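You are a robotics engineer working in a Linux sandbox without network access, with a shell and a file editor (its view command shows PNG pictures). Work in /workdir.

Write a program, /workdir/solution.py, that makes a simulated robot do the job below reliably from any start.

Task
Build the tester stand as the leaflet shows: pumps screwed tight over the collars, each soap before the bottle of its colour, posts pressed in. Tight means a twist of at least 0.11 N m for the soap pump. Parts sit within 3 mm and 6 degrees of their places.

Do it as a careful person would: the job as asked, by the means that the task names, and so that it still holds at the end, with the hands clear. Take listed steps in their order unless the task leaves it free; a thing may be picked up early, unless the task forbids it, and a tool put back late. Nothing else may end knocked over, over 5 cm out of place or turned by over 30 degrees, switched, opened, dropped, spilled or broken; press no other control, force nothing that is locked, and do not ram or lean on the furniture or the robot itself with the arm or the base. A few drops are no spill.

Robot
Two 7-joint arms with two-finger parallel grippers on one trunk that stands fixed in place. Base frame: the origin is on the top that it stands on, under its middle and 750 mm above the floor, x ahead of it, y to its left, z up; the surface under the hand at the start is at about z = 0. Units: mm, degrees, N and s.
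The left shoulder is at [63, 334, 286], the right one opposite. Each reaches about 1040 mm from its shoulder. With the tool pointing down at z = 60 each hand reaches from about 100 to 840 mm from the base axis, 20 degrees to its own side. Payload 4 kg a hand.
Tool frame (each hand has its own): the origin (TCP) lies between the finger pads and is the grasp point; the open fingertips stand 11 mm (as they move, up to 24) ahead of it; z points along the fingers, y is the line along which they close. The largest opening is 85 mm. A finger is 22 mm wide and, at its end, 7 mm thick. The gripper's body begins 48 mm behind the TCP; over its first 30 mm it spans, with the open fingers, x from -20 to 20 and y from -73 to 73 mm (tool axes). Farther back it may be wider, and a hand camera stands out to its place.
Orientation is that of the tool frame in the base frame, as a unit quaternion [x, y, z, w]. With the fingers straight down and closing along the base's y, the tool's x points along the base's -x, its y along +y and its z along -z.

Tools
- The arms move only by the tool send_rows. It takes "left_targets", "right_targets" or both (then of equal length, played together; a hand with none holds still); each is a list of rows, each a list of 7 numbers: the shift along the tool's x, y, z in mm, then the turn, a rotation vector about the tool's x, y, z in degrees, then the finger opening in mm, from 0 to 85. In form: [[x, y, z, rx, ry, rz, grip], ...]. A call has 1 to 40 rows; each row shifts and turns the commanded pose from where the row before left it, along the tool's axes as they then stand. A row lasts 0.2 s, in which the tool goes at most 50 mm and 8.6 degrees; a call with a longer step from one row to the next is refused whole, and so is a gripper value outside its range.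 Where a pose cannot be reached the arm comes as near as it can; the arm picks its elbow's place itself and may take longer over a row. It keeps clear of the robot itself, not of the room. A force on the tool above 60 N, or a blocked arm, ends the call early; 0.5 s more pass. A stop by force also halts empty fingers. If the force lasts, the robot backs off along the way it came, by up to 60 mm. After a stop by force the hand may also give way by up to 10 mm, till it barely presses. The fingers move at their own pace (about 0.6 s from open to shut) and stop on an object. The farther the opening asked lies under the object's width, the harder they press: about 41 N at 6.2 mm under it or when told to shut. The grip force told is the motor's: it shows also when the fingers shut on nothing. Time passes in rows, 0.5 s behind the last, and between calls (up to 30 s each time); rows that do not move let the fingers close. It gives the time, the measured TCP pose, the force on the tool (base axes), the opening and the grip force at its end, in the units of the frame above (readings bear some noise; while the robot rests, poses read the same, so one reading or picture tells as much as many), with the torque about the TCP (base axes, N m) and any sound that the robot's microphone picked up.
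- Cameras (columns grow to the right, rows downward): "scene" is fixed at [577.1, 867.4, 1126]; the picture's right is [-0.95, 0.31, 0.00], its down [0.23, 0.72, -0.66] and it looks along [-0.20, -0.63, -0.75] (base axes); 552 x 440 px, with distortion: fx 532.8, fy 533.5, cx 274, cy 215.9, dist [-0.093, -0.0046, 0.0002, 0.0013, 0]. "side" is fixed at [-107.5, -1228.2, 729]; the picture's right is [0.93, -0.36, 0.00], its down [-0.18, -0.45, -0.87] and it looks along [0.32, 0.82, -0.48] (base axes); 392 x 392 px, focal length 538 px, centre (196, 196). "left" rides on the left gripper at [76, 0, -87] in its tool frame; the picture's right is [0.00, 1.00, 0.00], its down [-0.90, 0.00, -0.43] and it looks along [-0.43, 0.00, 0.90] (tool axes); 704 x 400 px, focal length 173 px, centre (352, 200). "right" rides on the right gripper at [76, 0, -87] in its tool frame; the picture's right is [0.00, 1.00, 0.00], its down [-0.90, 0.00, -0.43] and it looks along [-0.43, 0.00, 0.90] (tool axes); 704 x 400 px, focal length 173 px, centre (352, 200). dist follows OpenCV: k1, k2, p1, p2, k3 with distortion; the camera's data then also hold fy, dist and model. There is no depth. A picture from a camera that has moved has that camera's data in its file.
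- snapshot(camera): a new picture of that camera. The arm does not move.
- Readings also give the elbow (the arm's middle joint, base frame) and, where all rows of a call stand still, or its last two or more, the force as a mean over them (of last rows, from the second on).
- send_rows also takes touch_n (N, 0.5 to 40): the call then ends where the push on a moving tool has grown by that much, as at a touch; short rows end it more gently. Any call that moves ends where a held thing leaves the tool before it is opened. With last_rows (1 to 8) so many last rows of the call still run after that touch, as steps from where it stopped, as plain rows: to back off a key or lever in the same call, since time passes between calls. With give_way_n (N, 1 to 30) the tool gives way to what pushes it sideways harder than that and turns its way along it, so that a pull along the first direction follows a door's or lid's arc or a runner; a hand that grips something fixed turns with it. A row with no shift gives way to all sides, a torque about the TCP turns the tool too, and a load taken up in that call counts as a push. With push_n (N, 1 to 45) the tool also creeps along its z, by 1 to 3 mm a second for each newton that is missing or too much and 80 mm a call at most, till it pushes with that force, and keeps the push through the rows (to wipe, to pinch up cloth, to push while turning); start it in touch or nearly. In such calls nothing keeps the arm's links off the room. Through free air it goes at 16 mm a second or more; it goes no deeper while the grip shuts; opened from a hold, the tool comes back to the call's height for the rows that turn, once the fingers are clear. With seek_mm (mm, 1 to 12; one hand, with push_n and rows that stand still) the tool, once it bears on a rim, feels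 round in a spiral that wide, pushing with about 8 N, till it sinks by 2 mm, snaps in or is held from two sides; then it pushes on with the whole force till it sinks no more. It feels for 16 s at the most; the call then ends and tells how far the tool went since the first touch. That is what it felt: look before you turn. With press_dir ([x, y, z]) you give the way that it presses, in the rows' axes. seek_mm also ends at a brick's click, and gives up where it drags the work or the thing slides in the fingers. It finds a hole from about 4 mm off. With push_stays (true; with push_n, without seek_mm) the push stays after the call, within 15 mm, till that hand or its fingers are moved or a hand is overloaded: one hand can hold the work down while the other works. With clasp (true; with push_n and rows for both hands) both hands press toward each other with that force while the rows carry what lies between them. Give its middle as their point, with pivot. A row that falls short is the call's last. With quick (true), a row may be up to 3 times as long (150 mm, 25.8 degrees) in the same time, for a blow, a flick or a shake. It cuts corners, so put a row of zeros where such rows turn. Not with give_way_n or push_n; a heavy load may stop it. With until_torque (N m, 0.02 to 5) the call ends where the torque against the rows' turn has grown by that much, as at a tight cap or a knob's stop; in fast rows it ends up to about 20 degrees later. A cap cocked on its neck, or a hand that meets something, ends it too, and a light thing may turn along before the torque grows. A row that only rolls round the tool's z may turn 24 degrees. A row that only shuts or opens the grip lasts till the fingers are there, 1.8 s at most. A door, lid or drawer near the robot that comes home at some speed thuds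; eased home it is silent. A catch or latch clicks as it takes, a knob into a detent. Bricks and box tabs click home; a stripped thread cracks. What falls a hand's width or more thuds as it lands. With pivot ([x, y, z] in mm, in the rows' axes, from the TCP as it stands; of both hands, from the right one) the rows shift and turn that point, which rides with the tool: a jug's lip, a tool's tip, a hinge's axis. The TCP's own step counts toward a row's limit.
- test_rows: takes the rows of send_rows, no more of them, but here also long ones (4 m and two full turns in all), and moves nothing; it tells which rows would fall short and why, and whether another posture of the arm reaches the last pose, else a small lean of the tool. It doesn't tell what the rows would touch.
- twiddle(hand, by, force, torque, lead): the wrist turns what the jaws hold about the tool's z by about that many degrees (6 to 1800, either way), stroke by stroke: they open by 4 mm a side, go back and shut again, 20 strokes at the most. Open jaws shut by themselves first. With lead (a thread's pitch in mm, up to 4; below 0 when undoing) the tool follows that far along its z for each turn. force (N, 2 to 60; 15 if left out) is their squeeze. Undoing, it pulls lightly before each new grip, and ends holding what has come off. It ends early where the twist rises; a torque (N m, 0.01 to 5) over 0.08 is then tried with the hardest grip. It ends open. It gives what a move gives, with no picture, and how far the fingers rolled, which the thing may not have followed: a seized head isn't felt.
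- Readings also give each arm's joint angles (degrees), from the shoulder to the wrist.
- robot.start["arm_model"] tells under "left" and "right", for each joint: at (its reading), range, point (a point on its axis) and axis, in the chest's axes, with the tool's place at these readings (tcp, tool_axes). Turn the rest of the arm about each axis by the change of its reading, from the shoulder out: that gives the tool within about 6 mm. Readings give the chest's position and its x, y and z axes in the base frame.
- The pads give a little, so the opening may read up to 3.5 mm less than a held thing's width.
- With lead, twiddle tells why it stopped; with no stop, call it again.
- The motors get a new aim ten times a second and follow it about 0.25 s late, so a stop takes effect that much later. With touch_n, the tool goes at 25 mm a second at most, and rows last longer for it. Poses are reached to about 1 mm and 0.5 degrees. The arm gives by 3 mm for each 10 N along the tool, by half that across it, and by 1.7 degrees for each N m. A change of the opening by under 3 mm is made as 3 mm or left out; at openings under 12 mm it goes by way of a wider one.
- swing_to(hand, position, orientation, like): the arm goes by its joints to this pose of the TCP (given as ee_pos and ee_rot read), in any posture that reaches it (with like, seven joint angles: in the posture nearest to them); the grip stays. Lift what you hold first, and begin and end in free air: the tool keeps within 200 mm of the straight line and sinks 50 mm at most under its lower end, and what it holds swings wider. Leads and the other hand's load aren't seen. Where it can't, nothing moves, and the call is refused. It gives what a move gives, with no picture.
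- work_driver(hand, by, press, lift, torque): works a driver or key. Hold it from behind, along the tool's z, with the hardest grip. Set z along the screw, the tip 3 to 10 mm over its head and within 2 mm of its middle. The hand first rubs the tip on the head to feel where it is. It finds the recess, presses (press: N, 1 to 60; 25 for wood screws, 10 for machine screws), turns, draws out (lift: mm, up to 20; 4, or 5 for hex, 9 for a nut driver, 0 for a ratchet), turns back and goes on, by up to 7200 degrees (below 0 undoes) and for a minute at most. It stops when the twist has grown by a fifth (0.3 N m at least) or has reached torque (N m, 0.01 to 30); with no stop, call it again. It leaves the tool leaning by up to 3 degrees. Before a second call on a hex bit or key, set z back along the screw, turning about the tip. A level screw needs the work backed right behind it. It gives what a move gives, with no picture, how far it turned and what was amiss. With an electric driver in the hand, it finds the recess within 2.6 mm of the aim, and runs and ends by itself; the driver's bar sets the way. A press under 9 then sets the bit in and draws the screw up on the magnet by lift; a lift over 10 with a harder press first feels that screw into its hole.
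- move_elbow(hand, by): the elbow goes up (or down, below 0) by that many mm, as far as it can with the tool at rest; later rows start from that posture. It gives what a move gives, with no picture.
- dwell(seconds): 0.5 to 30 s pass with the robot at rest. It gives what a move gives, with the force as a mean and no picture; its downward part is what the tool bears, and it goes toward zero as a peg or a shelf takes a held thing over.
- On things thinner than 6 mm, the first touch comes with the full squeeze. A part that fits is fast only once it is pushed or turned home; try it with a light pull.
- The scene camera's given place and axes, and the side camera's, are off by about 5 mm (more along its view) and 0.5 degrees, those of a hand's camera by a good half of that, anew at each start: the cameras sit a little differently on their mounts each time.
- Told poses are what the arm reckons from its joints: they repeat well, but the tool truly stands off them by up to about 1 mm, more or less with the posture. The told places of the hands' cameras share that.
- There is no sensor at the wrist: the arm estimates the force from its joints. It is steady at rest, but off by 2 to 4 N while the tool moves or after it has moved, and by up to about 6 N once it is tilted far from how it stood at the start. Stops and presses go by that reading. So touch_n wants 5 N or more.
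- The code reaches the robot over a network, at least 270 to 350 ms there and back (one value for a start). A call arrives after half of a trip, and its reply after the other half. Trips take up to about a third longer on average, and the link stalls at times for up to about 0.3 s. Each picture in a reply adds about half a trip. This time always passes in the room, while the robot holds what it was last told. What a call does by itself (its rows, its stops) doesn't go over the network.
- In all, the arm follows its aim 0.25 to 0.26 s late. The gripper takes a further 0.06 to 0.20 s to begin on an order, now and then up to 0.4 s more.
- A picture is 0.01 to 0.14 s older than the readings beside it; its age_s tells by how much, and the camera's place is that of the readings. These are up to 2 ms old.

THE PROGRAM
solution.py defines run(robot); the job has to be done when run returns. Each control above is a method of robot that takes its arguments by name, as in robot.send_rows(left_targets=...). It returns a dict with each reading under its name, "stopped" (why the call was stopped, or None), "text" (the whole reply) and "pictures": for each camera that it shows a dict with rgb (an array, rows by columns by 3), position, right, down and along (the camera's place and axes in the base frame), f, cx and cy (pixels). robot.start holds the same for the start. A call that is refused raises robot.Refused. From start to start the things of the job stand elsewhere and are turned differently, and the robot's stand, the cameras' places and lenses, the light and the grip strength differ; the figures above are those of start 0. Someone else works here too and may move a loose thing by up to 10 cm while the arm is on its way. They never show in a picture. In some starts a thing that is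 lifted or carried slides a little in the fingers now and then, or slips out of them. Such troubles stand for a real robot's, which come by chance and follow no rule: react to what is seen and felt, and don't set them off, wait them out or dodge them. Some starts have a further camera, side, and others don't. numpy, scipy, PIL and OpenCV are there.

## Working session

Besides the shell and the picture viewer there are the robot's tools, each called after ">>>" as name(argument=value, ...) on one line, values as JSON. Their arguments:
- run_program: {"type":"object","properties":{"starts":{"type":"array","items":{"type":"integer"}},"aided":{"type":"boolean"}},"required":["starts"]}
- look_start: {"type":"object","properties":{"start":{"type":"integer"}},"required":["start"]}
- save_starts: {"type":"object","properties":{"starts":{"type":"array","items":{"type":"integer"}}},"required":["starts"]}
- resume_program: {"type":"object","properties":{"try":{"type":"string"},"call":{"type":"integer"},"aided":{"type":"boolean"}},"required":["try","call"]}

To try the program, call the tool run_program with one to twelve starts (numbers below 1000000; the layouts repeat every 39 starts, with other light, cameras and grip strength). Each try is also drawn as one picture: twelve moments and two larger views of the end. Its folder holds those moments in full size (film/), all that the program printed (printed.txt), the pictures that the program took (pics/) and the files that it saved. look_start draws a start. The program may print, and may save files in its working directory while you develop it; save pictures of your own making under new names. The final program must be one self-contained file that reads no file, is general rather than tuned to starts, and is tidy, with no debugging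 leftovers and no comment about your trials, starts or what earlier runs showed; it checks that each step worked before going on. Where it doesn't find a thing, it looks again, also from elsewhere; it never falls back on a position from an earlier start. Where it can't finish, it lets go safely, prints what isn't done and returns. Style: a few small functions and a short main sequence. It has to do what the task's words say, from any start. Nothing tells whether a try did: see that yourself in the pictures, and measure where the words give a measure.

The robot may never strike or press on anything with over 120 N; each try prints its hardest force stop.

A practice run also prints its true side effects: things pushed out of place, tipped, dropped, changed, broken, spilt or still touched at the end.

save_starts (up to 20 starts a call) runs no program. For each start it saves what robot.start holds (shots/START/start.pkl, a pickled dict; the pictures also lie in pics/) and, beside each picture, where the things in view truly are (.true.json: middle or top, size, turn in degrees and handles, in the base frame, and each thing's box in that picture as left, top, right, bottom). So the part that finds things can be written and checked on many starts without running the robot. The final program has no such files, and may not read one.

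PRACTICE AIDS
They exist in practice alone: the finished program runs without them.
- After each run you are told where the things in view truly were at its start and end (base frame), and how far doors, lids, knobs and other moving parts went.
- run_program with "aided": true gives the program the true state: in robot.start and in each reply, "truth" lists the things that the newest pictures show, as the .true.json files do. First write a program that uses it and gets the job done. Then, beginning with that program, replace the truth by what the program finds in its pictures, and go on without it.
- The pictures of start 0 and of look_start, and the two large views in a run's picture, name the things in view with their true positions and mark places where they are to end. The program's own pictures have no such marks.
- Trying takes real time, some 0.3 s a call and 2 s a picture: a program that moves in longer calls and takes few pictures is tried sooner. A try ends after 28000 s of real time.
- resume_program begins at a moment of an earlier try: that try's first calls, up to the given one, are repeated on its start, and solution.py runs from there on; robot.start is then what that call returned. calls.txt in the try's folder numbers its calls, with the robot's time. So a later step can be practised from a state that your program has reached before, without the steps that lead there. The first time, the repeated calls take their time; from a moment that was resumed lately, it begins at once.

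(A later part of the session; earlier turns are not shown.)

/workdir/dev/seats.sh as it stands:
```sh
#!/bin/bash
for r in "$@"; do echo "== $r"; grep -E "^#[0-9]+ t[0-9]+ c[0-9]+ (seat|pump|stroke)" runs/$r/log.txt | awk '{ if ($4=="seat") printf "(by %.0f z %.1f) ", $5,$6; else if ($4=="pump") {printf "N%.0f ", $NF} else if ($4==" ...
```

>>> run_program(starts=[2,9,11,19,21,24,25,26,27,30,31,32], aided=true)

```text
start 2: the program ran to its end; ended at 1807 s after 561 calls; force stops 0; side effects: none; picture: runs/031_start2/film.png
truly, at the start (base frame, mm): tester stand base middle [339.0, -377.0, 18.0], turned 171.0 degrees; ginger tester bottle middle [253.0, -176.0, 46.0], turned 154.0 degrees; tester collar middle [406.0, 83.0, 5.0], turned -3.0 degrees; soap dish middle [218.0, -601.0, 9.0], turned -152.0 degrees; round ginger soap middle [79.0, -676.0, 11.0], turned 85.0 degrees; lotus tester bottle middle [145.0, -149.0, 46.0], turned 118.0 degrees; tester collar middle [593.0, -60.0, 5.0], turned -104.0 degrees; soap dish middle [93.0, -557.0, 9.0], turned -126.0 degrees; round lotus soap middle [606.0, -668.0, 11.0], turned 63.0 degrees; seaweed tester bottle middle [386.0, -117.0, 46.0], turned -4.0 degrees; tester collar middle [302.0, -73.0, 5.0], turned -129.0 degrees; soap dish middle [389.0, -696.0, 9.0], turned -125.0 degrees; round seaweed soap middle [300.0, -725.0, 11.0], turned 122.0 degrees; scent strip holder middle [304.0, -845.0, 37.0], turned -122.0 degrees; hand care sign middle [470.0, -646.0, 36.0], turned -85.0 degrees; soap pump middle [363.0, 105.0, 12.0], turned -32.0 degrees
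truly, at the end (base frame, mm): tester stand base middle [339.0, -377.0, 18.0], turned 171.0 degrees; ginger tester bottle middle [441.0, -413.0, 58.0], turned 81.0 degrees; tester collar middle [369.0, -402.0, 87.0], turned -9.0 degrees; soap dish middle [383.0, -321.0, 21.0], turned -77.0 degrees; round ginger soap middle [454.0, -333.0, 28.0], turned 162.0 degrees; lotus tester bottle middle [370.0, -401.0, 58.0], turned 82.0 degrees; tester collar middle [441.0, -412.0, 87.0], turned -96.0 degrees; soap dish middle [313.0, -309.0, 21.0], turned -18.0 degrees; round lotus soap middle [383.0, -321.0, 28.0], turned 61.0 degrees; seaweed tester bottle middle [299.0, -390.0, 58.0], turned -98.0 degrees; tester collar middle [299.0, -389.0, 87.0], turned -136.0 degrees; soap dish middle [454.0, -333.0, 21.0], turned -14.0 degrees; round seaweed soap middle [312.0, -309.0, 28.0], turned 127.0 degrees; scent strip holder middle [226.0, -378.0, 49.0], turned -166.0 degrees; hand care sign middle [327.0, -456.0, 167.0], turned -9.0 degrees; soap pump middle [370.0, -397.0, 76.0], turned 176.0 degrees
not done: []
{'t': 1806.3, 'n': 561, 'pics': 132} 168

start 9: the program ran to its end; ended at 1875 s after 573 calls; force stops 0; side effects: none; picture: runs/031_start9/film.png
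truly, at the start (base frame, mm): tester stand base middle [237.0, 45.0, 18.0], turned 132.0 degrees; ginger tester bottle middle [490.0, 80.0, 46.0], turned -48.0 degrees; tester collar middle [350.0, 282.0, 5.0], turned 107.0 degrees; soap dish middle [212.0, -349.0, 9.0], turned 164.0 degrees; round ginger soap middle [387.0, -185.0, 11.0], turned -102.0 degrees; lotus tester bottle middle [682.0, 367.0, 46.0], turned 132.0 degrees; tester collar middle [307.0, 362.0, 5.0], turned 6.0 degrees; soap dish middle [274.0, -239.0, 9.0], turned -111.0 degrees; round lotus soap middle [474.0, -60.0, 11.0], turned -103.0 degrees; seaweed tester bottle middle [240.0, 420.0, 46.0], turned -84.0 degrees; tester collar middle [244.0, 306.0, 5.0], turned 91.0 degrees; soap dish middle [328.0, -447.0, 9.0], turned 161.0 degrees; round seaweed soap middle [459.0, -306.0, 11.0], turned 26.0 degrees; scent strip holder middle [362.0, -322.0, 37.0], turned -68.0 degrees; hand care sign middle [533.0, -291.0, 36.0], turned -83.0 degrees; soap pump middle [222.0, 461.0, 12.0], turned -120.0 degrees
truly, at the end (base frame, mm): tester stand base middle [237.0, 45.0, 18.0], turned 132.0 degrees; ginger tester bottle middle [293.0, -47.0, 58.0], turned -47.0 degrees; tester collar middle [295.0, -48.0, 87.0], turned 104.0 degrees; soap dish middle [259.0, 115.0, 21.0], turned 120.0 degrees; round ginger soap middle [355.0, 6.0, 28.0], turned -84.0 degrees; lotus tester bottle middle [246.0, 7.0, 58.0], turned -47.0 degrees; tester collar middle [246.0, 7.0, 87.0], turned -53.0 degrees; soap dish middle [306.0, 61.0, 21.0], turned -143.0 degrees; round lotus soap middle [306.0, 61.0, 28.0], turned -98.0 degrees; seaweed tester bottle middle [198.0, 60.0, 58.0], turned -137.0 degrees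; tester collar middle [198.0, 60.0, 87.0], turned -142.0 degrees; soap dish middle [355.0, 7.0, 21.0], turned -146.0 degrees; round seaweed soap middle [260.0, 116.0, 28.0], turned 171.0 degrees; scent strip holder middle [149.0, 116.0, 49.0], turned 56.0 degrees; hand care sign middle [178.0, -8.0, 167.0], turned 131.0 degrees; soap pump middle [249.0, 10.0, 76.0], turned 136.0 degrees
not done: []
{'t': 1874.5, 'n': 573, 'pics': 136} 193

start 11: the program ran to its end; ended at 1840 s after 578 calls; force stops 0; side effects: none; picture: runs/031_start11/film.png
truly, at the start (base frame, mm): tester stand base middle [378.0, 48.0, 18.0], turned -89.0 degrees; ginger tester bottle middle [311.0, 453.0, 46.0], turned -171.0 degrees; tester collar middle [381.0, 426.0, 5.0], turned 145.0 degrees; soap dish middle [419.0, -279.0, 9.0], turned -124.0 degrees; round ginger soap middle [358.0, -423.0, 11.0], turned -115.0 degrees; lotus tester bottle middle [272.0, 336.0, 46.0], turned -74.0 degrees; tester collar middle [108.0, 201.0, 5.0], turned 175.0 degrees; soap dish middle [304.0, -263.0, 9.0], turned 179.0 degrees; round lotus soap middle [440.0, -171.0, 11.0], turned 115.0 degrees; seaweed tester bottle middle [187.0, 164.0, 46.0], turned 127.0 degrees; tester collar middle [387.0, 283.0, 5.0], turned -143.0 degrees; soap dish middle [193.0, -294.0, 9.0], turned -52.0 degrees; round seaweed soap middle [145.0, -53.0, 11.0], turned -45.0 degrees; scent strip holder middle [506.0, -427.0, 37.0], turned -8.0 degrees; hand care sign middle [505.0, -257.0, 36.0], turned -91.0 degrees; soap pump middle [255.0, 244.0, 12.0], turned -66.0 degrees
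truly, at the end (base frame, mm): tester stand base middle [378.0, 48.0, 18.0], turned -89.0 degrees; ginger tester bottle middle [395.0, 154.0, 58.0], turned -178.0 degrees; tester collar middle [396.0, 82.0, 87.0], turned 72.0 degrees; soap dish middle [314.0, 154.0, 21.0], turned -50.0 degrees; round ginger soap middle [314.0, 155.0, 28.0], turned -38.0 degrees; lotus tester bottle middle [396.0, 82.0, 58.0], turned -88.0 degrees; tester collar middle [397.0, 11.0, 87.0], turned 18.0 degrees; soap dish middle [314.0, 82.0, 21.0], turned -69.0 degrees; round lotus soap middle [315.0, 82.0, 28.0], turned 127.0 degrees; seaweed tester bottle middle [397.0, 11.0, 58.0], turned -179.0 degrees; tester collar middle [396.0, 154.0, 87.0], turned -91.0 degrees; soap dish middle [316.0, 9.0, 21.0], turned 160.0 degrees; round seaweed soap middle [316.0, 9.0, 28.0], turned -131.0 degrees; scent strip holder middle [399.0, -63.0, 49.0], turned 76.0 degrees; hand care sign middle [457.0, 49.0, 167.0], turned -89.0 degrees; soap pump middle [391.0, 153.0, 76.0], turned -80.0 degrees
collar at [-34, 19]: the collar slipped out of the fingers
not done: []
{'t': 1839.9, 'n': 578, 'pics': 142} 195

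start 19: the program ran to its end; ended at 1863 s after 614 calls; force stops 0; side effects: none; picture: runs/031_start19/film.png
truly, at the start (base frame, mm): tester stand base middle [408.0, -2.0, 18.0], turned -89.0 degrees; ginger tester bottle middle [379.0, 200.0, 46.0], turned -99.0 degrees; tester collar middle [227.0, 183.0, 5.0], turned 76.0 degrees; soap dish middle [233.0, -114.0, 9.0], turned -47.0 degrees; round ginger soap middle [349.0, -333.0, 11.0], turned 68.0 degrees; lotus tester bottle middle [256.0, 382.0, 46.0], turned 118.0 degrees; tester collar middle [220.0, 53.0, 5.0], turned 173.0 degrees; soap dish middle [370.0, -449.0, 9.0], turned -10.0 degrees; round lotus soap middle [196.0, -12.0, 11.0], turned -134.0 degrees; seaweed tester bottle middle [158.0, 234.0, 46.0], turned -108.0 degrees; tester collar middle [422.0, 310.0, 5.0], turned 41.0 degrees; soap dish middle [280.0, -434.0, 9.0], turned -126.0 degrees; round seaweed soap middle [234.0, -239.0, 11.0], turned 14.0 degrees; scent strip holder middle [409.0, -234.0, 37.0], turned 176.0 degrees; hand care sign middle [493.0, -355.0, 36.0], turned -73.0 degrees; soap pump middle [634.0, 283.0, 12.0], turned -63.0 degrees
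truly, at the end (base frame, mm): tester stand base middle [408.0, -2.0, 18.0], turned -89.0 degrees; ginger tester bottle middle [425.0, 104.0, 58.0], turned -88.0 degrees; tester collar middle [425.0, 105.0, 87.0], turned 109.0 degrees; soap dish middle [344.0, 103.0, 21.0], turned 28.0 degrees; round ginger soap middle [344.0, 105.0, 28.0], turned 87.0 degrees; lotus tester bottle middle [426.0, 33.0, 58.0], turned 91.0 degrees; tester collar middle [426.0, 33.0, 87.0], turned 158.0 degrees; soap dish middle [344.0, 32.0, 21.0], turned -176.0 degrees; round lotus soap middle [345.0, 32.0, 28.0], turned -27.0 degrees; seaweed tester bottle middle [427.0, -40.0, 58.0], turned -88.0 degrees; tester collar middle [427.0, -40.0, 87.0], turned 59.0 degrees; soap dish middle [345.0, -41.0, 21.0], turned 33.0 degrees; round seaweed soap middle [345.0, -42.0, 28.0], turned -66.0 degrees; scent strip holder middle [429.0, -114.0, 49.0], turned -177.0 degrees; hand care sign middle [486.0, 0.0, 167.0], turned 91.0 degrees; soap pump middle [422.0, -40.0, 76.0], turned -85.0 degrees
collar at [-106, 19]: the fingers did not get hold of the collar
sign at [0, 79]: the sign does not sit right
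not done: []
{'t': 1862.4, 'n': 614, 'pics': 153} 198

start 21: the program ran to its end; ended at 1794 s after 578 calls; force stops 0; side effects: none; picture: runs/031_start21/film.png
truly, at the start (base frame, mm): tester stand base middle [410.0, -19.0, 18.0], turned -94.0 degrees; ginger tester bottle middle [241.0, 138.0, 46.0], turned 1.0 degrees; tester collar middle [685.0, 296.0, 5.0], turned -31.0 degrees; soap dish middle [232.0, -203.0, 9.0], turned 26.0 degrees; round ginger soap middle [308.0, -366.0, 11.0], turned 177.0 degrees; lotus tester bottle middle [661.0, 408.0, 46.0], turned 165.0 degrees; tester collar middle [334.0, 194.0, 5.0], turned 127.0 degrees; soap dish middle [340.0, -504.0, 9.0], turned 179.0 degrees; round lotus soap middle [167.0, -93.0, 11.0], turned -3.0 degrees; seaweed tester bottle middle [203.0, 6.0, 46.0], turned -117.0 degrees; tester collar middle [398.0, 207.0, 5.0], turned 173.0 degrees; soap dish middle [400.0, -320.0, 9.0], turned -99.0 degrees; round seaweed soap middle [327.0, -230.0, 11.0], turned -132.0 degrees; scent strip holder middle [601.0, -325.0, 37.0], turned 82.0 degrees; hand care sign middle [511.0, -351.0, 36.0], turned -110.0 degrees; soap pump middle [261.0, 420.0, 12.0], turned -157.0 degrees
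truly, at the end (base frame, mm): tester stand base middle [410.0, -19.0, 18.0], turned -94.0 degrees; ginger tester bottle middle [435.0, 86.0, 58.0], turned -2.0 degrees; tester collar middle [427.0, -59.0, 87.0], turned 147.0 degrees; soap dish middle [354.0, 91.0, 21.0], turned 103.0 degrees; round ginger soap middle [354.0, 91.0, 28.0], turned -163.0 degrees; lotus tester bottle middle [431.0, 14.0, 58.0], turned 88.0 degrees; tester collar middle [436.0, 86.0, 87.0], turned 108.0 degrees; soap dish middle [345.0, -52.0, 21.0], turned -76.0 degrees; round lotus soap middle [350.0, 21.0, 28.0], turned -83.0 degrees; seaweed tester bottle middle [426.0, -58.0, 58.0], turned -92.0 degrees; tester collar middle [431.0, 15.0, 87.0], turned 178.0 degrees; soap dish middle [349.0, 18.0, 21.0], turned 79.0 degrees; round seaweed soap middle [346.0, -53.0, 28.0], turned -131.0 degrees; scent strip holder middle [422.0, -132.0, 49.0], turned -169.0 degrees; hand care sign middle [489.0, -23.0, 167.0], turned -94.0 degrees; soap pump middle [426.0, 14.0, 76.0], turned -87.0 degrees
dish at [-34, -62]: the dish slipped out of the fingers
not done: []
{'t': 1793.8, 'n': 578, 'pics': 141} 196

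start 24: the program ran to its end; ended at 1953 s after 613 calls; force stops 0; side effects: none; picture: runs/031_start24/film.png
truly, at the start (base frame, mm): tester stand base middle [347.0, -3.0, 18.0], turned -87.0 degrees; ginger tester bottle middle [93.0, 116.0, 46.0], turned -178.0 degrees; tester collar middle [302.0, 402.0, 5.0], turned -150.0 degrees; soap dish middle [399.0, -488.0, 9.0], turned 11.0 degrees; round ginger soap middle [373.0, -289.0, 11.0], turned -162.0 degrees; lotus tester bottle middle [229.0, 412.0, 46.0], turned -36.0 degrees; tester collar middle [353.0, 300.0, 5.0], turned 95.0 degrees; soap dish middle [270.0, -383.0, 9.0], turned 63.0 degrees; round lotus soap middle [120.0, -110.0, 11.0], turned -10.0 degrees; seaweed tester bottle middle [182.0, 106.0, 46.0], turned -57.0 degrees; tester collar middle [275.0, 336.0, 5.0], turned -71.0 degrees; soap dish middle [96.0, -464.0, 9.0], turned 178.0 degrees; round seaweed soap middle [54.0, -198.0, 11.0], turned 146.0 degrees; scent strip holder middle [556.0, -288.0, 37.0], turned 115.0 degrees; hand care sign middle [478.0, -357.0, 36.0], turned -79.0 degrees; soap pump middle [348.0, 359.0, 12.0], turned -39.0 degrees
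truly, at the end (base frame, mm): tester stand base middle [348.0, -3.0, 18.0], turned -87.0 degrees; ginger tester bottle middle [362.0, 104.0, 58.0], turned -86.0 degrees; tester collar middle [363.0, 103.0, 87.0], turned 155.0 degrees; soap dish middle [279.0, 100.0, 21.0], turned 2.0 degrees; round ginger soap middle [280.0, 99.0, 28.0], turned -130.0 degrees; lotus tester bottle middle [365.0, 32.0, 58.0], turned -176.0 degrees; tester collar middle [365.0, 31.0, 87.0], turned 119.0 degrees; soap dish middle [284.0, 27.0, 21.0], turned -152.0 degrees; round lotus soap middle [283.0, 28.0, 28.0], turned 0.0 degrees; seaweed tester bottle middle [368.0, -40.0, 58.0], turned -86.0 degrees; tester collar middle [369.0, -40.0, 87.0], turned 37.0 degrees; soap dish middle [286.0, -44.0, 21.0], turned 37.0 degrees; round seaweed soap middle [288.0, -44.0, 28.0], turned -26.0 degrees; scent strip holder middle [372.0, -114.0, 49.0], turned -122.0 degrees; hand care sign middle [427.0, 1.0, 167.0], turned -87.0 degrees; soap pump middle [357.0, 103.0, 76.0], turned -81.0 degrees
pump at [38, 19]: the pump slipped out of the fingers
yellow soap at [-106, -62]: the yellow soap slipped out of the fingers
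not done: []
{'t': 1953.0, 'n': 613, 'pics': 152} 218

start 25: the program ran to its end; ended at 1855 s after 573 calls; force stops 0; side effects: none; picture: runs/031_start25/film.png
truly, at the start (base frame, mm): tester stand base middle [414.0, 133.0, 18.0], turned -88.0 degrees; ginger tester bottle middle [153.0, 414.0, 46.0], turned -123.0 degrees; tester collar middle [250.0, 201.0, 5.0], turned 79.0 degrees; soap dish middle [243.0, 79.0, 9.0], turned 101.0 degrees; round ginger soap middle [319.0, -73.0, 11.0], turned -137.0 degrees; lotus tester bottle middle [621.0, 411.0, 46.0], turned -72.0 degrees; tester collar middle [305.0, 560.0, 5.0], turned 89.0 degrees; soap dish middle [86.0, -147.0, 9.0], turned 152.0 degrees; round lotus soap middle [426.0, -71.0, 11.0], turned -68.0 degrees; seaweed tester bottle middle [411.0, 583.0, 46.0], turned 89.0 degrees; tester collar middle [217.0, 276.0, 5.0], turned 26.0 degrees; soap dish middle [259.0, -279.0, 9.0], turned 52.0 degrees; round seaweed soap middle [423.0, -215.0, 11.0], turned -15.0 degrees; scent strip holder middle [122.0, -7.0, 37.0], turned -112.0 degrees; hand care sign middle [525.0, -208.0, 36.0], turned -68.0 degrees; soap pump middle [361.0, 458.0, 12.0], turned 63.0 degrees
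truly, at the end (base frame, mm): tester stand base middle [415.0, 133.0, 18.0], turned -88.0 degrees; ginger tester bottle middle [431.0, 240.0, 58.0], turned 93.0 degrees; tester collar middle [432.0, 168.0, 87.0], turned 151.0 degrees; soap dish middle [351.0, 166.0, 21.0], turned -179.0 degrees; round ginger soap middle [351.0, 239.0, 28.0], turned 21.0 degrees; lotus tester bottle middle [433.0, 168.0, 58.0], turned -178.0 degrees; tester collar middle [431.0, 240.0, 87.0], turned 21.0 degrees; soap dish middle [349.0, 238.0, 21.0], turned 178.0 degrees; round lotus soap middle [353.0, 166.0, 28.0], turned -128.0 degrees; seaweed tester bottle middle [435.0, 96.0, 58.0], turned 91.0 degrees; tester collar middle [434.0, 97.0, 87.0], turned 31.0 degrees; soap dish middle [353.0, 93.0, 21.0], turned -110.0 degrees; round seaweed soap middle [355.0, 94.0, 28.0], turned -35.0 degrees; scent strip holder middle [438.0, 22.0, 49.0], turned -113.0 degrees; hand care sign middle [494.0, 136.0, 167.0], turned -88.0 degrees; soap pump middle [430.0, 96.0, 76.0], turned -87.0 degrees
not done: []
{'t': 1854.4, 'n': 573, 'pics': 138} 206

start 26: the program ran to its end; ended at 2162 s after 674 calls; force stops 0; side effects: none; picture: runs/031_start26/film.png
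truly, at the start (base frame, mm): tester stand base middle [350.0, 100.0, 18.0], turned -90.0 degrees; ginger tester bottle middle [77.0, 174.0, 46.0], turned -95.0 degrees; tester collar middle [307.0, 331.0, 5.0], turned 156.0 degrees; soap dish middle [128.0, 67.0, 9.0], turned -59.0 degrees; round ginger soap middle [445.0, -377.0, 11.0], turned 177.0 degrees; lotus tester bottle middle [290.0, 549.0, 46.0], turned -134.0 degrees; tester collar middle [163.0, 219.0, 5.0], turned -33.0 degrees; soap dish middle [229.0, -378.0, 9.0], turned 179.0 degrees; round lotus soap middle [353.0, -226.0, 11.0], turned -171.0 degrees; seaweed tester bottle middle [273.0, 406.0, 46.0], turned 70.0 degrees; tester collar middle [320.0, 473.0, 5.0], turned -165.0 degrees; soap dish middle [149.0, -252.0, 9.0], turned -108.0 degrees; round seaweed soap middle [348.0, -146.0, 11.0], turned -5.0 degrees; scent strip holder middle [206.0, -163.0, 37.0], turned 116.0 degrees; hand care sign middle [438.0, -204.0, 36.0], turned -99.0 degrees; soap pump middle [488.0, 574.0, 12.0], turned 94.0 degrees
truly, at the end (base frame, mm): tester stand base middle [350.0, 100.0, 18.0], turned -90.0 degrees; ginger tester bottle middle [369.0, 206.0, 58.0], turned 1.0 degrees; tester collar middle [370.0, 62.0, 87.0], turned 121.0 degrees; soap dish middle [288.0, 206.0, 21.0], turned -28.0 degrees; round ginger soap middle [288.0, 206.0, 28.0], turned -89.0 degrees; lotus tester bottle middle [369.0, 134.0, 58.0], turned -178.0 degrees; tester collar middle [369.0, 134.0, 87.0], turned 16.0 degrees; soap dish middle [288.0, 63.0, 21.0], turned -50.0 degrees; round lotus soap middle [288.0, 134.0, 28.0], turned -60.0 degrees; seaweed tester bottle middle [369.0, 62.0, 58.0], turned 92.0 degrees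; tester collar middle [369.0, 207.0, 87.0], turned -165.0 degrees; soap dish middle [287.0, 133.0, 21.0], turned 102.0 degrees; round seaweed soap middle [289.0, 62.0, 28.0], turned 49.0 degrees; scent strip holder middle [369.0, -12.0, 49.0], turned 46.0 degrees; hand care sign middle [429.0, 100.0, 167.0], turned -90.0 degrees; soap pump middle [364.0, 134.0, 76.0], turned -92.0 degrees
collar at [-34, 19]: the fingers did not get hold of the collar
pump at [-34, 19]: the pump slipped out of the fingers
pump at [-34, 19]: no hand gets at the pump
sign at [0, 79]: the sign slipped out of the fingers
not done: []
{'t': 2161.8, 'n': 674, 'pics': 167} 258

start 27: the program ran to its end; ended at 1748 s after 547 calls; force stops 0; side effects: none; picture: runs/031_start27/film.png
truly, at the start (base frame, mm): tester stand base middle [359.0, 84.0, 18.0], turned -90.0 degrees; ginger tester bottle middle [611.0, 397.0, 46.0], turned 98.0 degrees; tester collar middle [166.0, 258.0, 5.0], turned 102.0 degrees; soap dish middle [326.0, -390.0, 9.0], turned -166.0 degrees; round ginger soap middle [202.0, -220.0, 11.0], turned -82.0 degrees; lotus tester bottle middle [153.0, 153.0, 46.0], turned -161.0 degrees; tester collar middle [349.0, 387.0, 5.0], turned 5.0 degrees; soap dish middle [217.0, -375.0, 9.0], turned 96.0 degrees; round lotus soap middle [317.0, -155.0, 11.0], turned 97.0 degrees; seaweed tester bottle middle [283.0, 363.0, 46.0], turned -117.0 degrees; tester collar middle [269.0, 437.0, 5.0], turned -38.0 degrees; soap dish middle [68.0, -201.0, 9.0], turned -60.0 degrees; round seaweed soap middle [289.0, -289.0, 11.0], turned 18.0 degrees; scent strip holder middle [172.0, -91.0, 37.0], turned 95.0 degrees; hand care sign middle [443.0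, -225.0, 36.0], turned -89.0 degrees; soap pump middle [163.0, 482.0, 12.0], turned -129.0 degrees
truly, at the end (base frame, mm): tester stand base middle [359.0, 84.0, 18.0], turned -90.0 degrees; ginger tester bottle middle [378.0, 190.0, 58.0], turned 1.0 degrees; tester collar middle [378.0, 190.0, 87.0], turned 126.0 degrees; soap dish middle [296.0, 190.0, 21.0], turned -13.0 degrees; round ginger soap middle [298.0, 189.0, 28.0], turned 14.0 degrees; lotus tester bottle middle [378.0, 118.0, 58.0], turned -88.0 degrees; tester collar middle [379.0, 118.0, 87.0], turned -47.0 degrees; soap dish middle [297.0, 45.0, 21.0], turned -100.0 degrees; round lotus soap middle [297.0, 118.0, 28.0], turned 28.0 degrees; seaweed tester bottle middle [378.0, 45.0, 58.0], turned -88.0 degrees; tester collar middle [379.0, 46.0, 87.0], turned -100.0 degrees; soap dish middle [297.0, 118.0, 21.0], turned 102.0 degrees; round seaweed soap middle [298.0, 45.0, 28.0], turned 18.0 degrees; scent strip holder middle [380.0, -28.0, 49.0], turned 93.0 degrees; hand care sign middle [439.0, 82.0, 167.0], turned -90.0 degrees; soap pump middle [374.0, 117.0, 76.0], turned -84.0 degrees
collar at [-106, 19]: the fingers did not get hold of the collar
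not done: []
{'t': 1748.0, 'n': 547, 'pics': 131} 175

start 30: the program ran to its end; ended at 1919 s after 594 calls; force stops 0; side effects: none; picture: runs/031_start30/film.png
truly, at the start (base frame, mm): tester stand base middle [355.0, -17.0, 18.0], turned -89.0 degrees; ginger tester bottle middle [349.0, 458.0, 46.0], turned 136.0 degrees; tester collar middle [182.0, 65.0, 5.0], turned -18.0 degrees; soap dish middle [150.0, -50.0, 9.0], turned 98.0 degrees; round ginger soap middle [242.0, -436.0, 11.0], turned 94.0 degrees; lotus tester bottle middle [297.0, 382.0, 46.0], turned 54.0 degrees; tester collar middle [315.0, 240.0, 5.0], turned 132.0 degrees; soap dish middle [313.0, -271.0, 9.0], turned -148.0 degrees; round lotus soap middle [410.0, -404.0, 11.0], turned -57.0 degrees; seaweed tester bottle middle [86.0, 126.0, 46.0], turned -148.0 degrees; tester collar middle [201.0, 423.0, 5.0], turned -61.0 degrees; soap dish middle [317.0, -386.0, 9.0], turned -165.0 degrees; round seaweed soap middle [646.0, -289.0, 11.0], turned -112.0 degrees; scent strip holder middle [399.0, -228.0, 37.0], turned -18.0 degrees; hand care sign middle [465.0, -320.0, 36.0], turned -90.0 degrees; soap pump middle [280.0, 280.0, 17.0], turned -144.0 degrees
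truly, at the end (base frame, mm): tester stand base middle [355.0, -17.0, 18.0], turned -89.0 degrees; ginger tester bottle middle [373.0, 89.0, 58.0], turned -178.0 degrees; tester collar middle [373.0, 90.0, 87.0], turned 44.0 degrees; soap dish middle [291.0, 88.0, 21.0], turned 172.0 degrees; round ginger soap middle [292.0, 87.0, 28.0], turned -116.0 degrees; lotus tester bottle middle [374.0, 17.0, 58.0], turned -88.0 degrees; tester collar middle [375.0, -54.0, 87.0], turned 37.0 degrees; soap dish middle [293.0, -56.0, 21.0], turned -31.0 degrees; round lotus soap middle [292.0, 16.0, 28.0], turned 59.0 degrees; seaweed tester bottle middle [375.0, -54.0, 58.0], turned -178.0 degrees; tester collar middle [373.0, 17.0, 87.0], turned -179.0 degrees; soap dish middle [292.0, 16.0, 21.0], turned -19.0 degrees; round seaweed soap middle [294.0, -56.0, 28.0], turned 161.0 degrees; scent strip holder middle [376.0, -128.0, 49.0], turned 41.0 degrees; hand care sign middle [435.0, -16.0, 167.0], turned -89.0 degrees; soap pump middle [368.0, 89.0, 76.0], turned -85.0 degrees
collar at [-34, 19]: the collar slipped out of the fingers
teal soap at [38, -62]: the fingers did not get hold of the teal soap
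not done: []
{'t': 1918.4, 'n': 594, 'pics': 147} 227

start 31: the program ran to its end; ended at 1784 s after 575 calls; force stops 0; side effects: none; picture: runs/031_start31/film.png
truly, at the start (base frame, mm): tester stand base middle [352.0, 0.0, 18.0], turned -90.0 degrees; ginger tester bottle middle [347.0, 450.0, 46.0], turned -60.0 degrees; tester collar middle [221.0, 326.0, 5.0], turned 81.0 degrees; soap dish middle [105.0, 2.0, 9.0], turned 127.0 degrees; round ginger soap middle [334.0, -403.0, 11.0], turned 42.0 degrees; lotus tester bottle middle [227.0, 395.0, 46.0], turned 127.0 degrees; tester collar middle [193.0, 3.0, 5.0], turned -71.0 degrees; soap dish middle [199.0, -181.0, 9.0], turned -101.0 degrees; round lotus soap middle [91.0, -233.0, 11.0], turned 45.0 degrees; seaweed tester bottle middle [57.0, 188.0, 46.0], turned -58.0 degrees; tester collar middle [238.0, 261.0, 5.0], turned -88.0 degrees; soap dish middle [316.0, -282.0, 9.0], turned 160.0 degrees; round seaweed soap middle [551.0, -278.0, 11.0], turned 77.0 degrees; scent strip holder middle [416.0, -229.0, 37.0], turned -146.0 degrees; hand care sign middle [465.0, -320.0, 36.0], turned -90.0 degrees; soap pump middle [582.0, 266.0, 12.0], turned -3.0 degrees
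truly, at the end (base frame, mm): tester stand base middle [352.0, 0.0, 18.0], turned -90.0 degrees; ginger tester bottle middle [371.0, 106.0, 58.0], turned -89.0 degrees; tester collar middle [371.0, -38.0, 87.0], turned 25.0 degrees; soap dish middle [290.0, 34.0, 21.0], turned 16.0 degrees; round ginger soap middle [290.0, 106.0, 28.0], turned 110.0 degrees; lotus tester bottle middle [371.0, 34.0, 58.0], turned 92.0 degrees; tester collar middle [372.0, 105.0, 87.0], turned -28.0 degrees; soap dish middle [289.0, 105.0, 21.0], turned -24.0 degrees; round lotus soap middle [290.0, 33.0, 28.0], turned -134.0 degrees; seaweed tester bottle middle [372.0, -38.0, 58.0], turned 2.0 degrees; tester collar middle [372.0, 34.0, 87.0], turned -104.0 degrees; soap dish middle [290.0, -39.0, 21.0], turned -116.0 degrees; round seaweed soap middle [290.0, -38.0, 28.0], turned -173.0 degrees; scent strip holder middle [373.0, -112.0, 49.0], turned -148.0 degrees; hand care sign middle [432.0, 2.0, 167.0], turned 90.0 degrees; soap pump middle [367.0, -39.0, 76.0], turned -83.0 degrees
sign at [0, 79]: the sign slipped out of the fingers
not done: []
{'t': 1784.3, 'n': 575, 'pics': 144} 194

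start 32: the program ran to its end; ended at 1868 s after 586 calls; force stops 0; side effects: none; picture: runs/031_start32/film.png
truly, at the start (base frame, mm): tester stand base middle [413.0, -56.0, 18.0], turned -88.0 degrees; ginger tester bottle middle [118.0, -7.0, 46.0], turned -141.0 degrees; tester collar middle [102.0, 74.0, 5.0], turned -9.0 degrees; soap dish middle [230.0, -102.0, 9.0], turned 128.0 degrees; round ginger soap middle [332.0, -369.0, 11.0], turned 165.0 degrees; lotus tester bottle middle [609.0, 416.0, 46.0], turned 139.0 degrees; tester collar middle [345.0, 323.0, 5.0], turned -71.0 degrees; soap dish middle [165.0, -323.0, 9.0], turned -175.0 degrees; round lotus soap middle [279.0, -251.0, 11.0], turned -94.0 degrees; seaweed tester bottle middle [582.0, 331.0, 46.0], turned 83.0 degrees; tester collar middle [435.0, 291.0, 5.0], turned 159.0 degrees; soap dish middle [151.0, -462.0, 9.0], turned 72.0 degrees; round seaweed soap middle [574.0, -354.0, 11.0], turned -120.0 degrees; scent strip holder middle [452.0, -281.0, 37.0], turned -113.0 degrees; hand care sign middle [506.0, -403.0, 36.0], turned -91.0 degrees; soap pump middle [321.0, 235.0, 12.0], turned -101.0 degrees
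truly, at the end (base frame, mm): tester stand base middle [413.0, -56.0, 18.0], turned -88.0 degrees; ginger tester bottle middle [429.0, 50.0, 58.0], turned -87.0 degrees; tester collar middle [433.0, -93.0, 87.0], turned 17.0 degrees; soap dish middle [348.0, 49.0, 21.0], turned -140.0 degrees; round ginger soap middle [348.0, 49.0, 28.0], turned -156.0 degrees; lotus tester bottle middle [431.0, -21.0, 58.0], turned 93.0 degrees; tester collar middle [432.0, -22.0, 87.0], turned -84.0 degrees; soap dish middle [349.0, -23.0, 21.0], turned 38.0 degrees; round lotus soap middle [350.0, -23.0, 28.0], turned -160.0 degrees; seaweed tester bottle middle [433.0, -93.0, 58.0], turned 3.0 degrees; tester collar middle [429.0, 51.0, 87.0], turned 127.0 degrees; soap dish middle [351.0, -95.0, 21.0], turned -99.0 degrees; round seaweed soap middle [351.0, -95.0, 28.0], turned -38.0 degrees; scent strip holder middle [435.0, -167.0, 49.0], turned -93.0 degrees; hand care sign middle [492.0, -53.0, 167.0], turned -89.0 degrees; soap pump middle [426.0, -22.0, 76.0], turned -83.0 degrees
not done: []
{'t': 1868.1, 'n': 586, 'pics': 140} 205
```

```bash
cd /workdir; rm -rf src_031; cp -r src src_031
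dev/seats.sh 031_start{2,9,11,19,21,24,25,26,27,30,31,32}; grep -h TROUBLE runs/031_*/log.txt /dev/null | wc -l;  grep TROUBLE runs/031_*/log.txt | cut -c10-150; grep "draw out" runs/031_*/log.txt | cut -c10-120
```

```text
== 031_start2
N91 (by -157 z 5.8) N-75 (by 8 z -0.1) N-74 (by 8 z -0.3) N-75 (by 9 z 0.1) N-76 TOTAL 732.00 N-85 
N29 (by -96 z 6.1) N-75 (by 8 z 0.2) N-77 (by 10 z 0.0) N-77 (by 11 z -0.2) N-74 TOTAL 722.00 N-84 
N-158 (by 91 z 0.0) N-72 (by 6 z 0.2) N-78 TOTAL 722.00 N-83 

== 031_start9
N62 (by -128 z 6.0) N-75 (by 8 z 0.1) N-76 (by 9 z 0.2) N-75 (by 9 z 0.2) N-76 TOTAL 732.00 N-88 
N152 (by 141 z 0.2) N-76 (by 10 z -0.1) N-76 (by 10 z 0.0) N-77 (by 11 z 0.3) N-76 TOTAL 722.00 N-85 
N-36 (by -30 z -0.1) N-78 TOTAL 722.00 N-88 

== 031_start11
N140 (by 154 z 6.0) N-92 (by 26 z -2.4) N-51 (by -15 z 0.4) N-79 TOTAL 729.00 N-81 
N118 (by 175 z 0.1) N-76 (by 10 z 0.4) N-78 TOTAL 729.00 N-78 
N38 (by -105 z 0.0) N-75 (by 8 z 0.2) N-78 TOTAL 722.00 N-82 

== 031_start19
N-21 (by -45 z 0.2) N-77 (by 11 z 6.0) N-79 TOTAL 722.00 N-85 
N130 (by 164 z 6.3) N-73 (by 6 z 0.7) N-79 (by 12 z 0.7) N-80 (by 13 z 1.0) N-80 TOTAL 732.00 N-92 
N149 (by 145 z 6.4) N-69 (by 3 z 5.6) N-78 TOTAL 722.00 N-85 

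== 031_start21
N87 (by -153 z 5.3) N-75 (by 9 z 0.3) N-75 (by 9 z 0.9) N-78 (by 11 z -0.2) N-77 TOTAL 722.00 N-88 
N67 (by -134 z 6.0) N-72 (by 5 z 0.4) N-80 TOTAL 722.00 N-84 
N22 (by -88 z -2.8) N-57 (by -9 z 0.3) N-78 TOTAL 722.00 N-88 

== 031_start24
N22 (by -88 z 6.2) N-72 (by 5 z 0.0) N-80 TOTAL 723.00 N-84 
N-99 (by 33 z 0.3) N-79 (by 12 z 0.3) N-74 (by 7 z -0.5) N-76 (by 9 z -0.2) N-76 TOTAL 732.00 N-81 
N-104 (by 38 z 0.2) N-78 TOTAL 722.00 N-87 

== 031_start25
N-151 (by 84 z -0.3) N-77 (by 11 z 0.3) N-78 TOTAL 729.00 N-79 
N-158 (by 92 z 5.9) N-76 (by 10 z 0.3) N-81 TOTAL 729.00 N-87 
N53 (by -120 z 0.0) N-74 (by 8 z 0.3) N-76 (by 9 z 0.2) N-75 (by 9 z 0.1) N-81 TOTAL 729.00 N-88 

== 031_start26
N115 (by 178 z 0.2) N-72 (by 6 z 0.2) N-75 (by 8 z 0.1) N-77 (by 10 z 6.2) N-73 TOTAL 722.00 N-83 
N84 (by -151 z -3.7) N-82 TOTAL 722.00 N-92 
N-177 (by 110 z 5.5) N-76 (by 10 z 0.0) N-76 (by 9 z 0.2) N-75 (by 9 z -0.1) N-77 TOTAL 732.00 N-88 

== 031_start27
N149 (by 145 z 5.8) N-79 TOTAL 722.00 N-86 
N33 (by -99 z 0.3) N-73 (by 7 z 0.5) N-79 TOTAL 722.00 N-84 
N74 (by -140 z -0.5) N-69 (by 3 z 0.3) N-74 (by 7 z 0.1) N-77 (by 11 z 0.1) N-76 TOTAL 722.00 N-82 

== 031_start30
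N34 (by -100 z -3.8) N-78 TOTAL 723.00 N-86 
N105 (by 180 z 0.1) N-84 TOTAL 722.00 N-91 
N95 (by -161 z 6.1) N-75 (by 9 z -0.1) N-76 (by 10 z -0.3) N-75 (by 8 z 0.4) N-75 TOTAL 722.00 N-87 

== 031_start31
N123 (by 170 z 0.1) N-76 (by 10 z -0.1) N-79 TOTAL 723.00 N-87 
N-178 (by 111 z 0.5) N-76 (by 10 z 0.0) N-75 (by 9 z -0.1) N-75 (by 9 z 5.8) N-74 TOTAL 731.00 N-83 
N-177 (by 110 z -3.5) N-79 TOTAL 722.00 N-82 

== 031_start32
N75 (by -141 z 0.0) N-78 TOTAL 738.00 N-86 
N113 (by 180 z 0.8) N-75 (by 8 z 0.7) N-80 (by 14 z 0.9) N-77 (by 11 z -0.3) N-78 TOTAL 723.00 N-86 
N30 (by -97 z 0.9) N-76 (by 10 z 1.0) N-78 (by 12 z 0.3) N-75 (by 9 z 0.7) N-79 TOTAL 732.00 N-87 

14
start11/log.txt:#107 t315 c53 TROUBLE collar at [-34, 19] the collar slipped out of the fingers  
start19/log.txt:#88 t259 c46 TROUBLE collar at [-106, 19] the fingers did not get hold of the collar  
start19/log.txt:#581 t1795 c192 TROUBLE sign at [0, 79] the sign does not sit right  
start21/log.txt:#388 t1337 c144 TROUBLE dish at [-34, -62] the dish slipped out of the fingers  
start24/log.txt:#312 t1066 c119 TROUBLE pump at [38, 19] the pump slipped out of the fingers  
start24/log.txt:#461 t1582 c177 TROUBLE yellow soap at [-106, -62] the yellow soap slipped out of the fingers  
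start26/log.txt:#107 t335 c59 TROUBLE collar at [-34, 19] the fingers did not get hold of the collar  
start26/log.txt:#258 t861 c112 TROUBLE pump at [-34, 19] the pump slipped out of the fingers  
start26/log.txt:#272 t898 c126 TROUBLE pump at [-34, 19] no hand gets at the pump  
start26/log.txt:#630 t2063 c248 TROUBLE sign at [0, 79] the sign slipped out of the fingers  
start27/log.txt:#87 t266 c47 TROUBLE collar at [-106, 19] the fingers did not get hold of the collar  
start30/log.txt:#115 t353 c59 TROUBLE collar at [-34, 19] the collar slipped out of the fingers  
start30/log.txt:#489 t1670 c202 TROUBLE teal soap at [38, -62] the fingers did not get hold of the teal soap  
start31/log.txt:#525 t1674 c182 TROUBLE sign at [0, 79] the sign slipped out of the fingers  
start24/log.txt:#337 t1144 c137 draw out 2 0.05  [-7.8  6.3  4. ]
```

```bash
cd /workdir; wc -l src/*.py; ls; cat build.sh
```

```text
   70 src/a_head.py
  143 src/b_view.py
  143 src/c_things.py
  106 src/d_fit.py
   95 src/d_search.py
  143 src/e_arm.py
  214 src/f_plan.py
  262 src/g_world.py
  488 src/h_job.py
 1664 total
__pycache__
build.sh
dev
pics
runs
shots
solution.py
src
src_023
src_024
src_025
src_031
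start0
view
#!/bin/bash
# usage: build.sh [extra files...]  -> solution.py
cd /workdir; cat src/*.py "$@" > solution.py; python3 -m py_compile solution.py && wc -l solution.py
```

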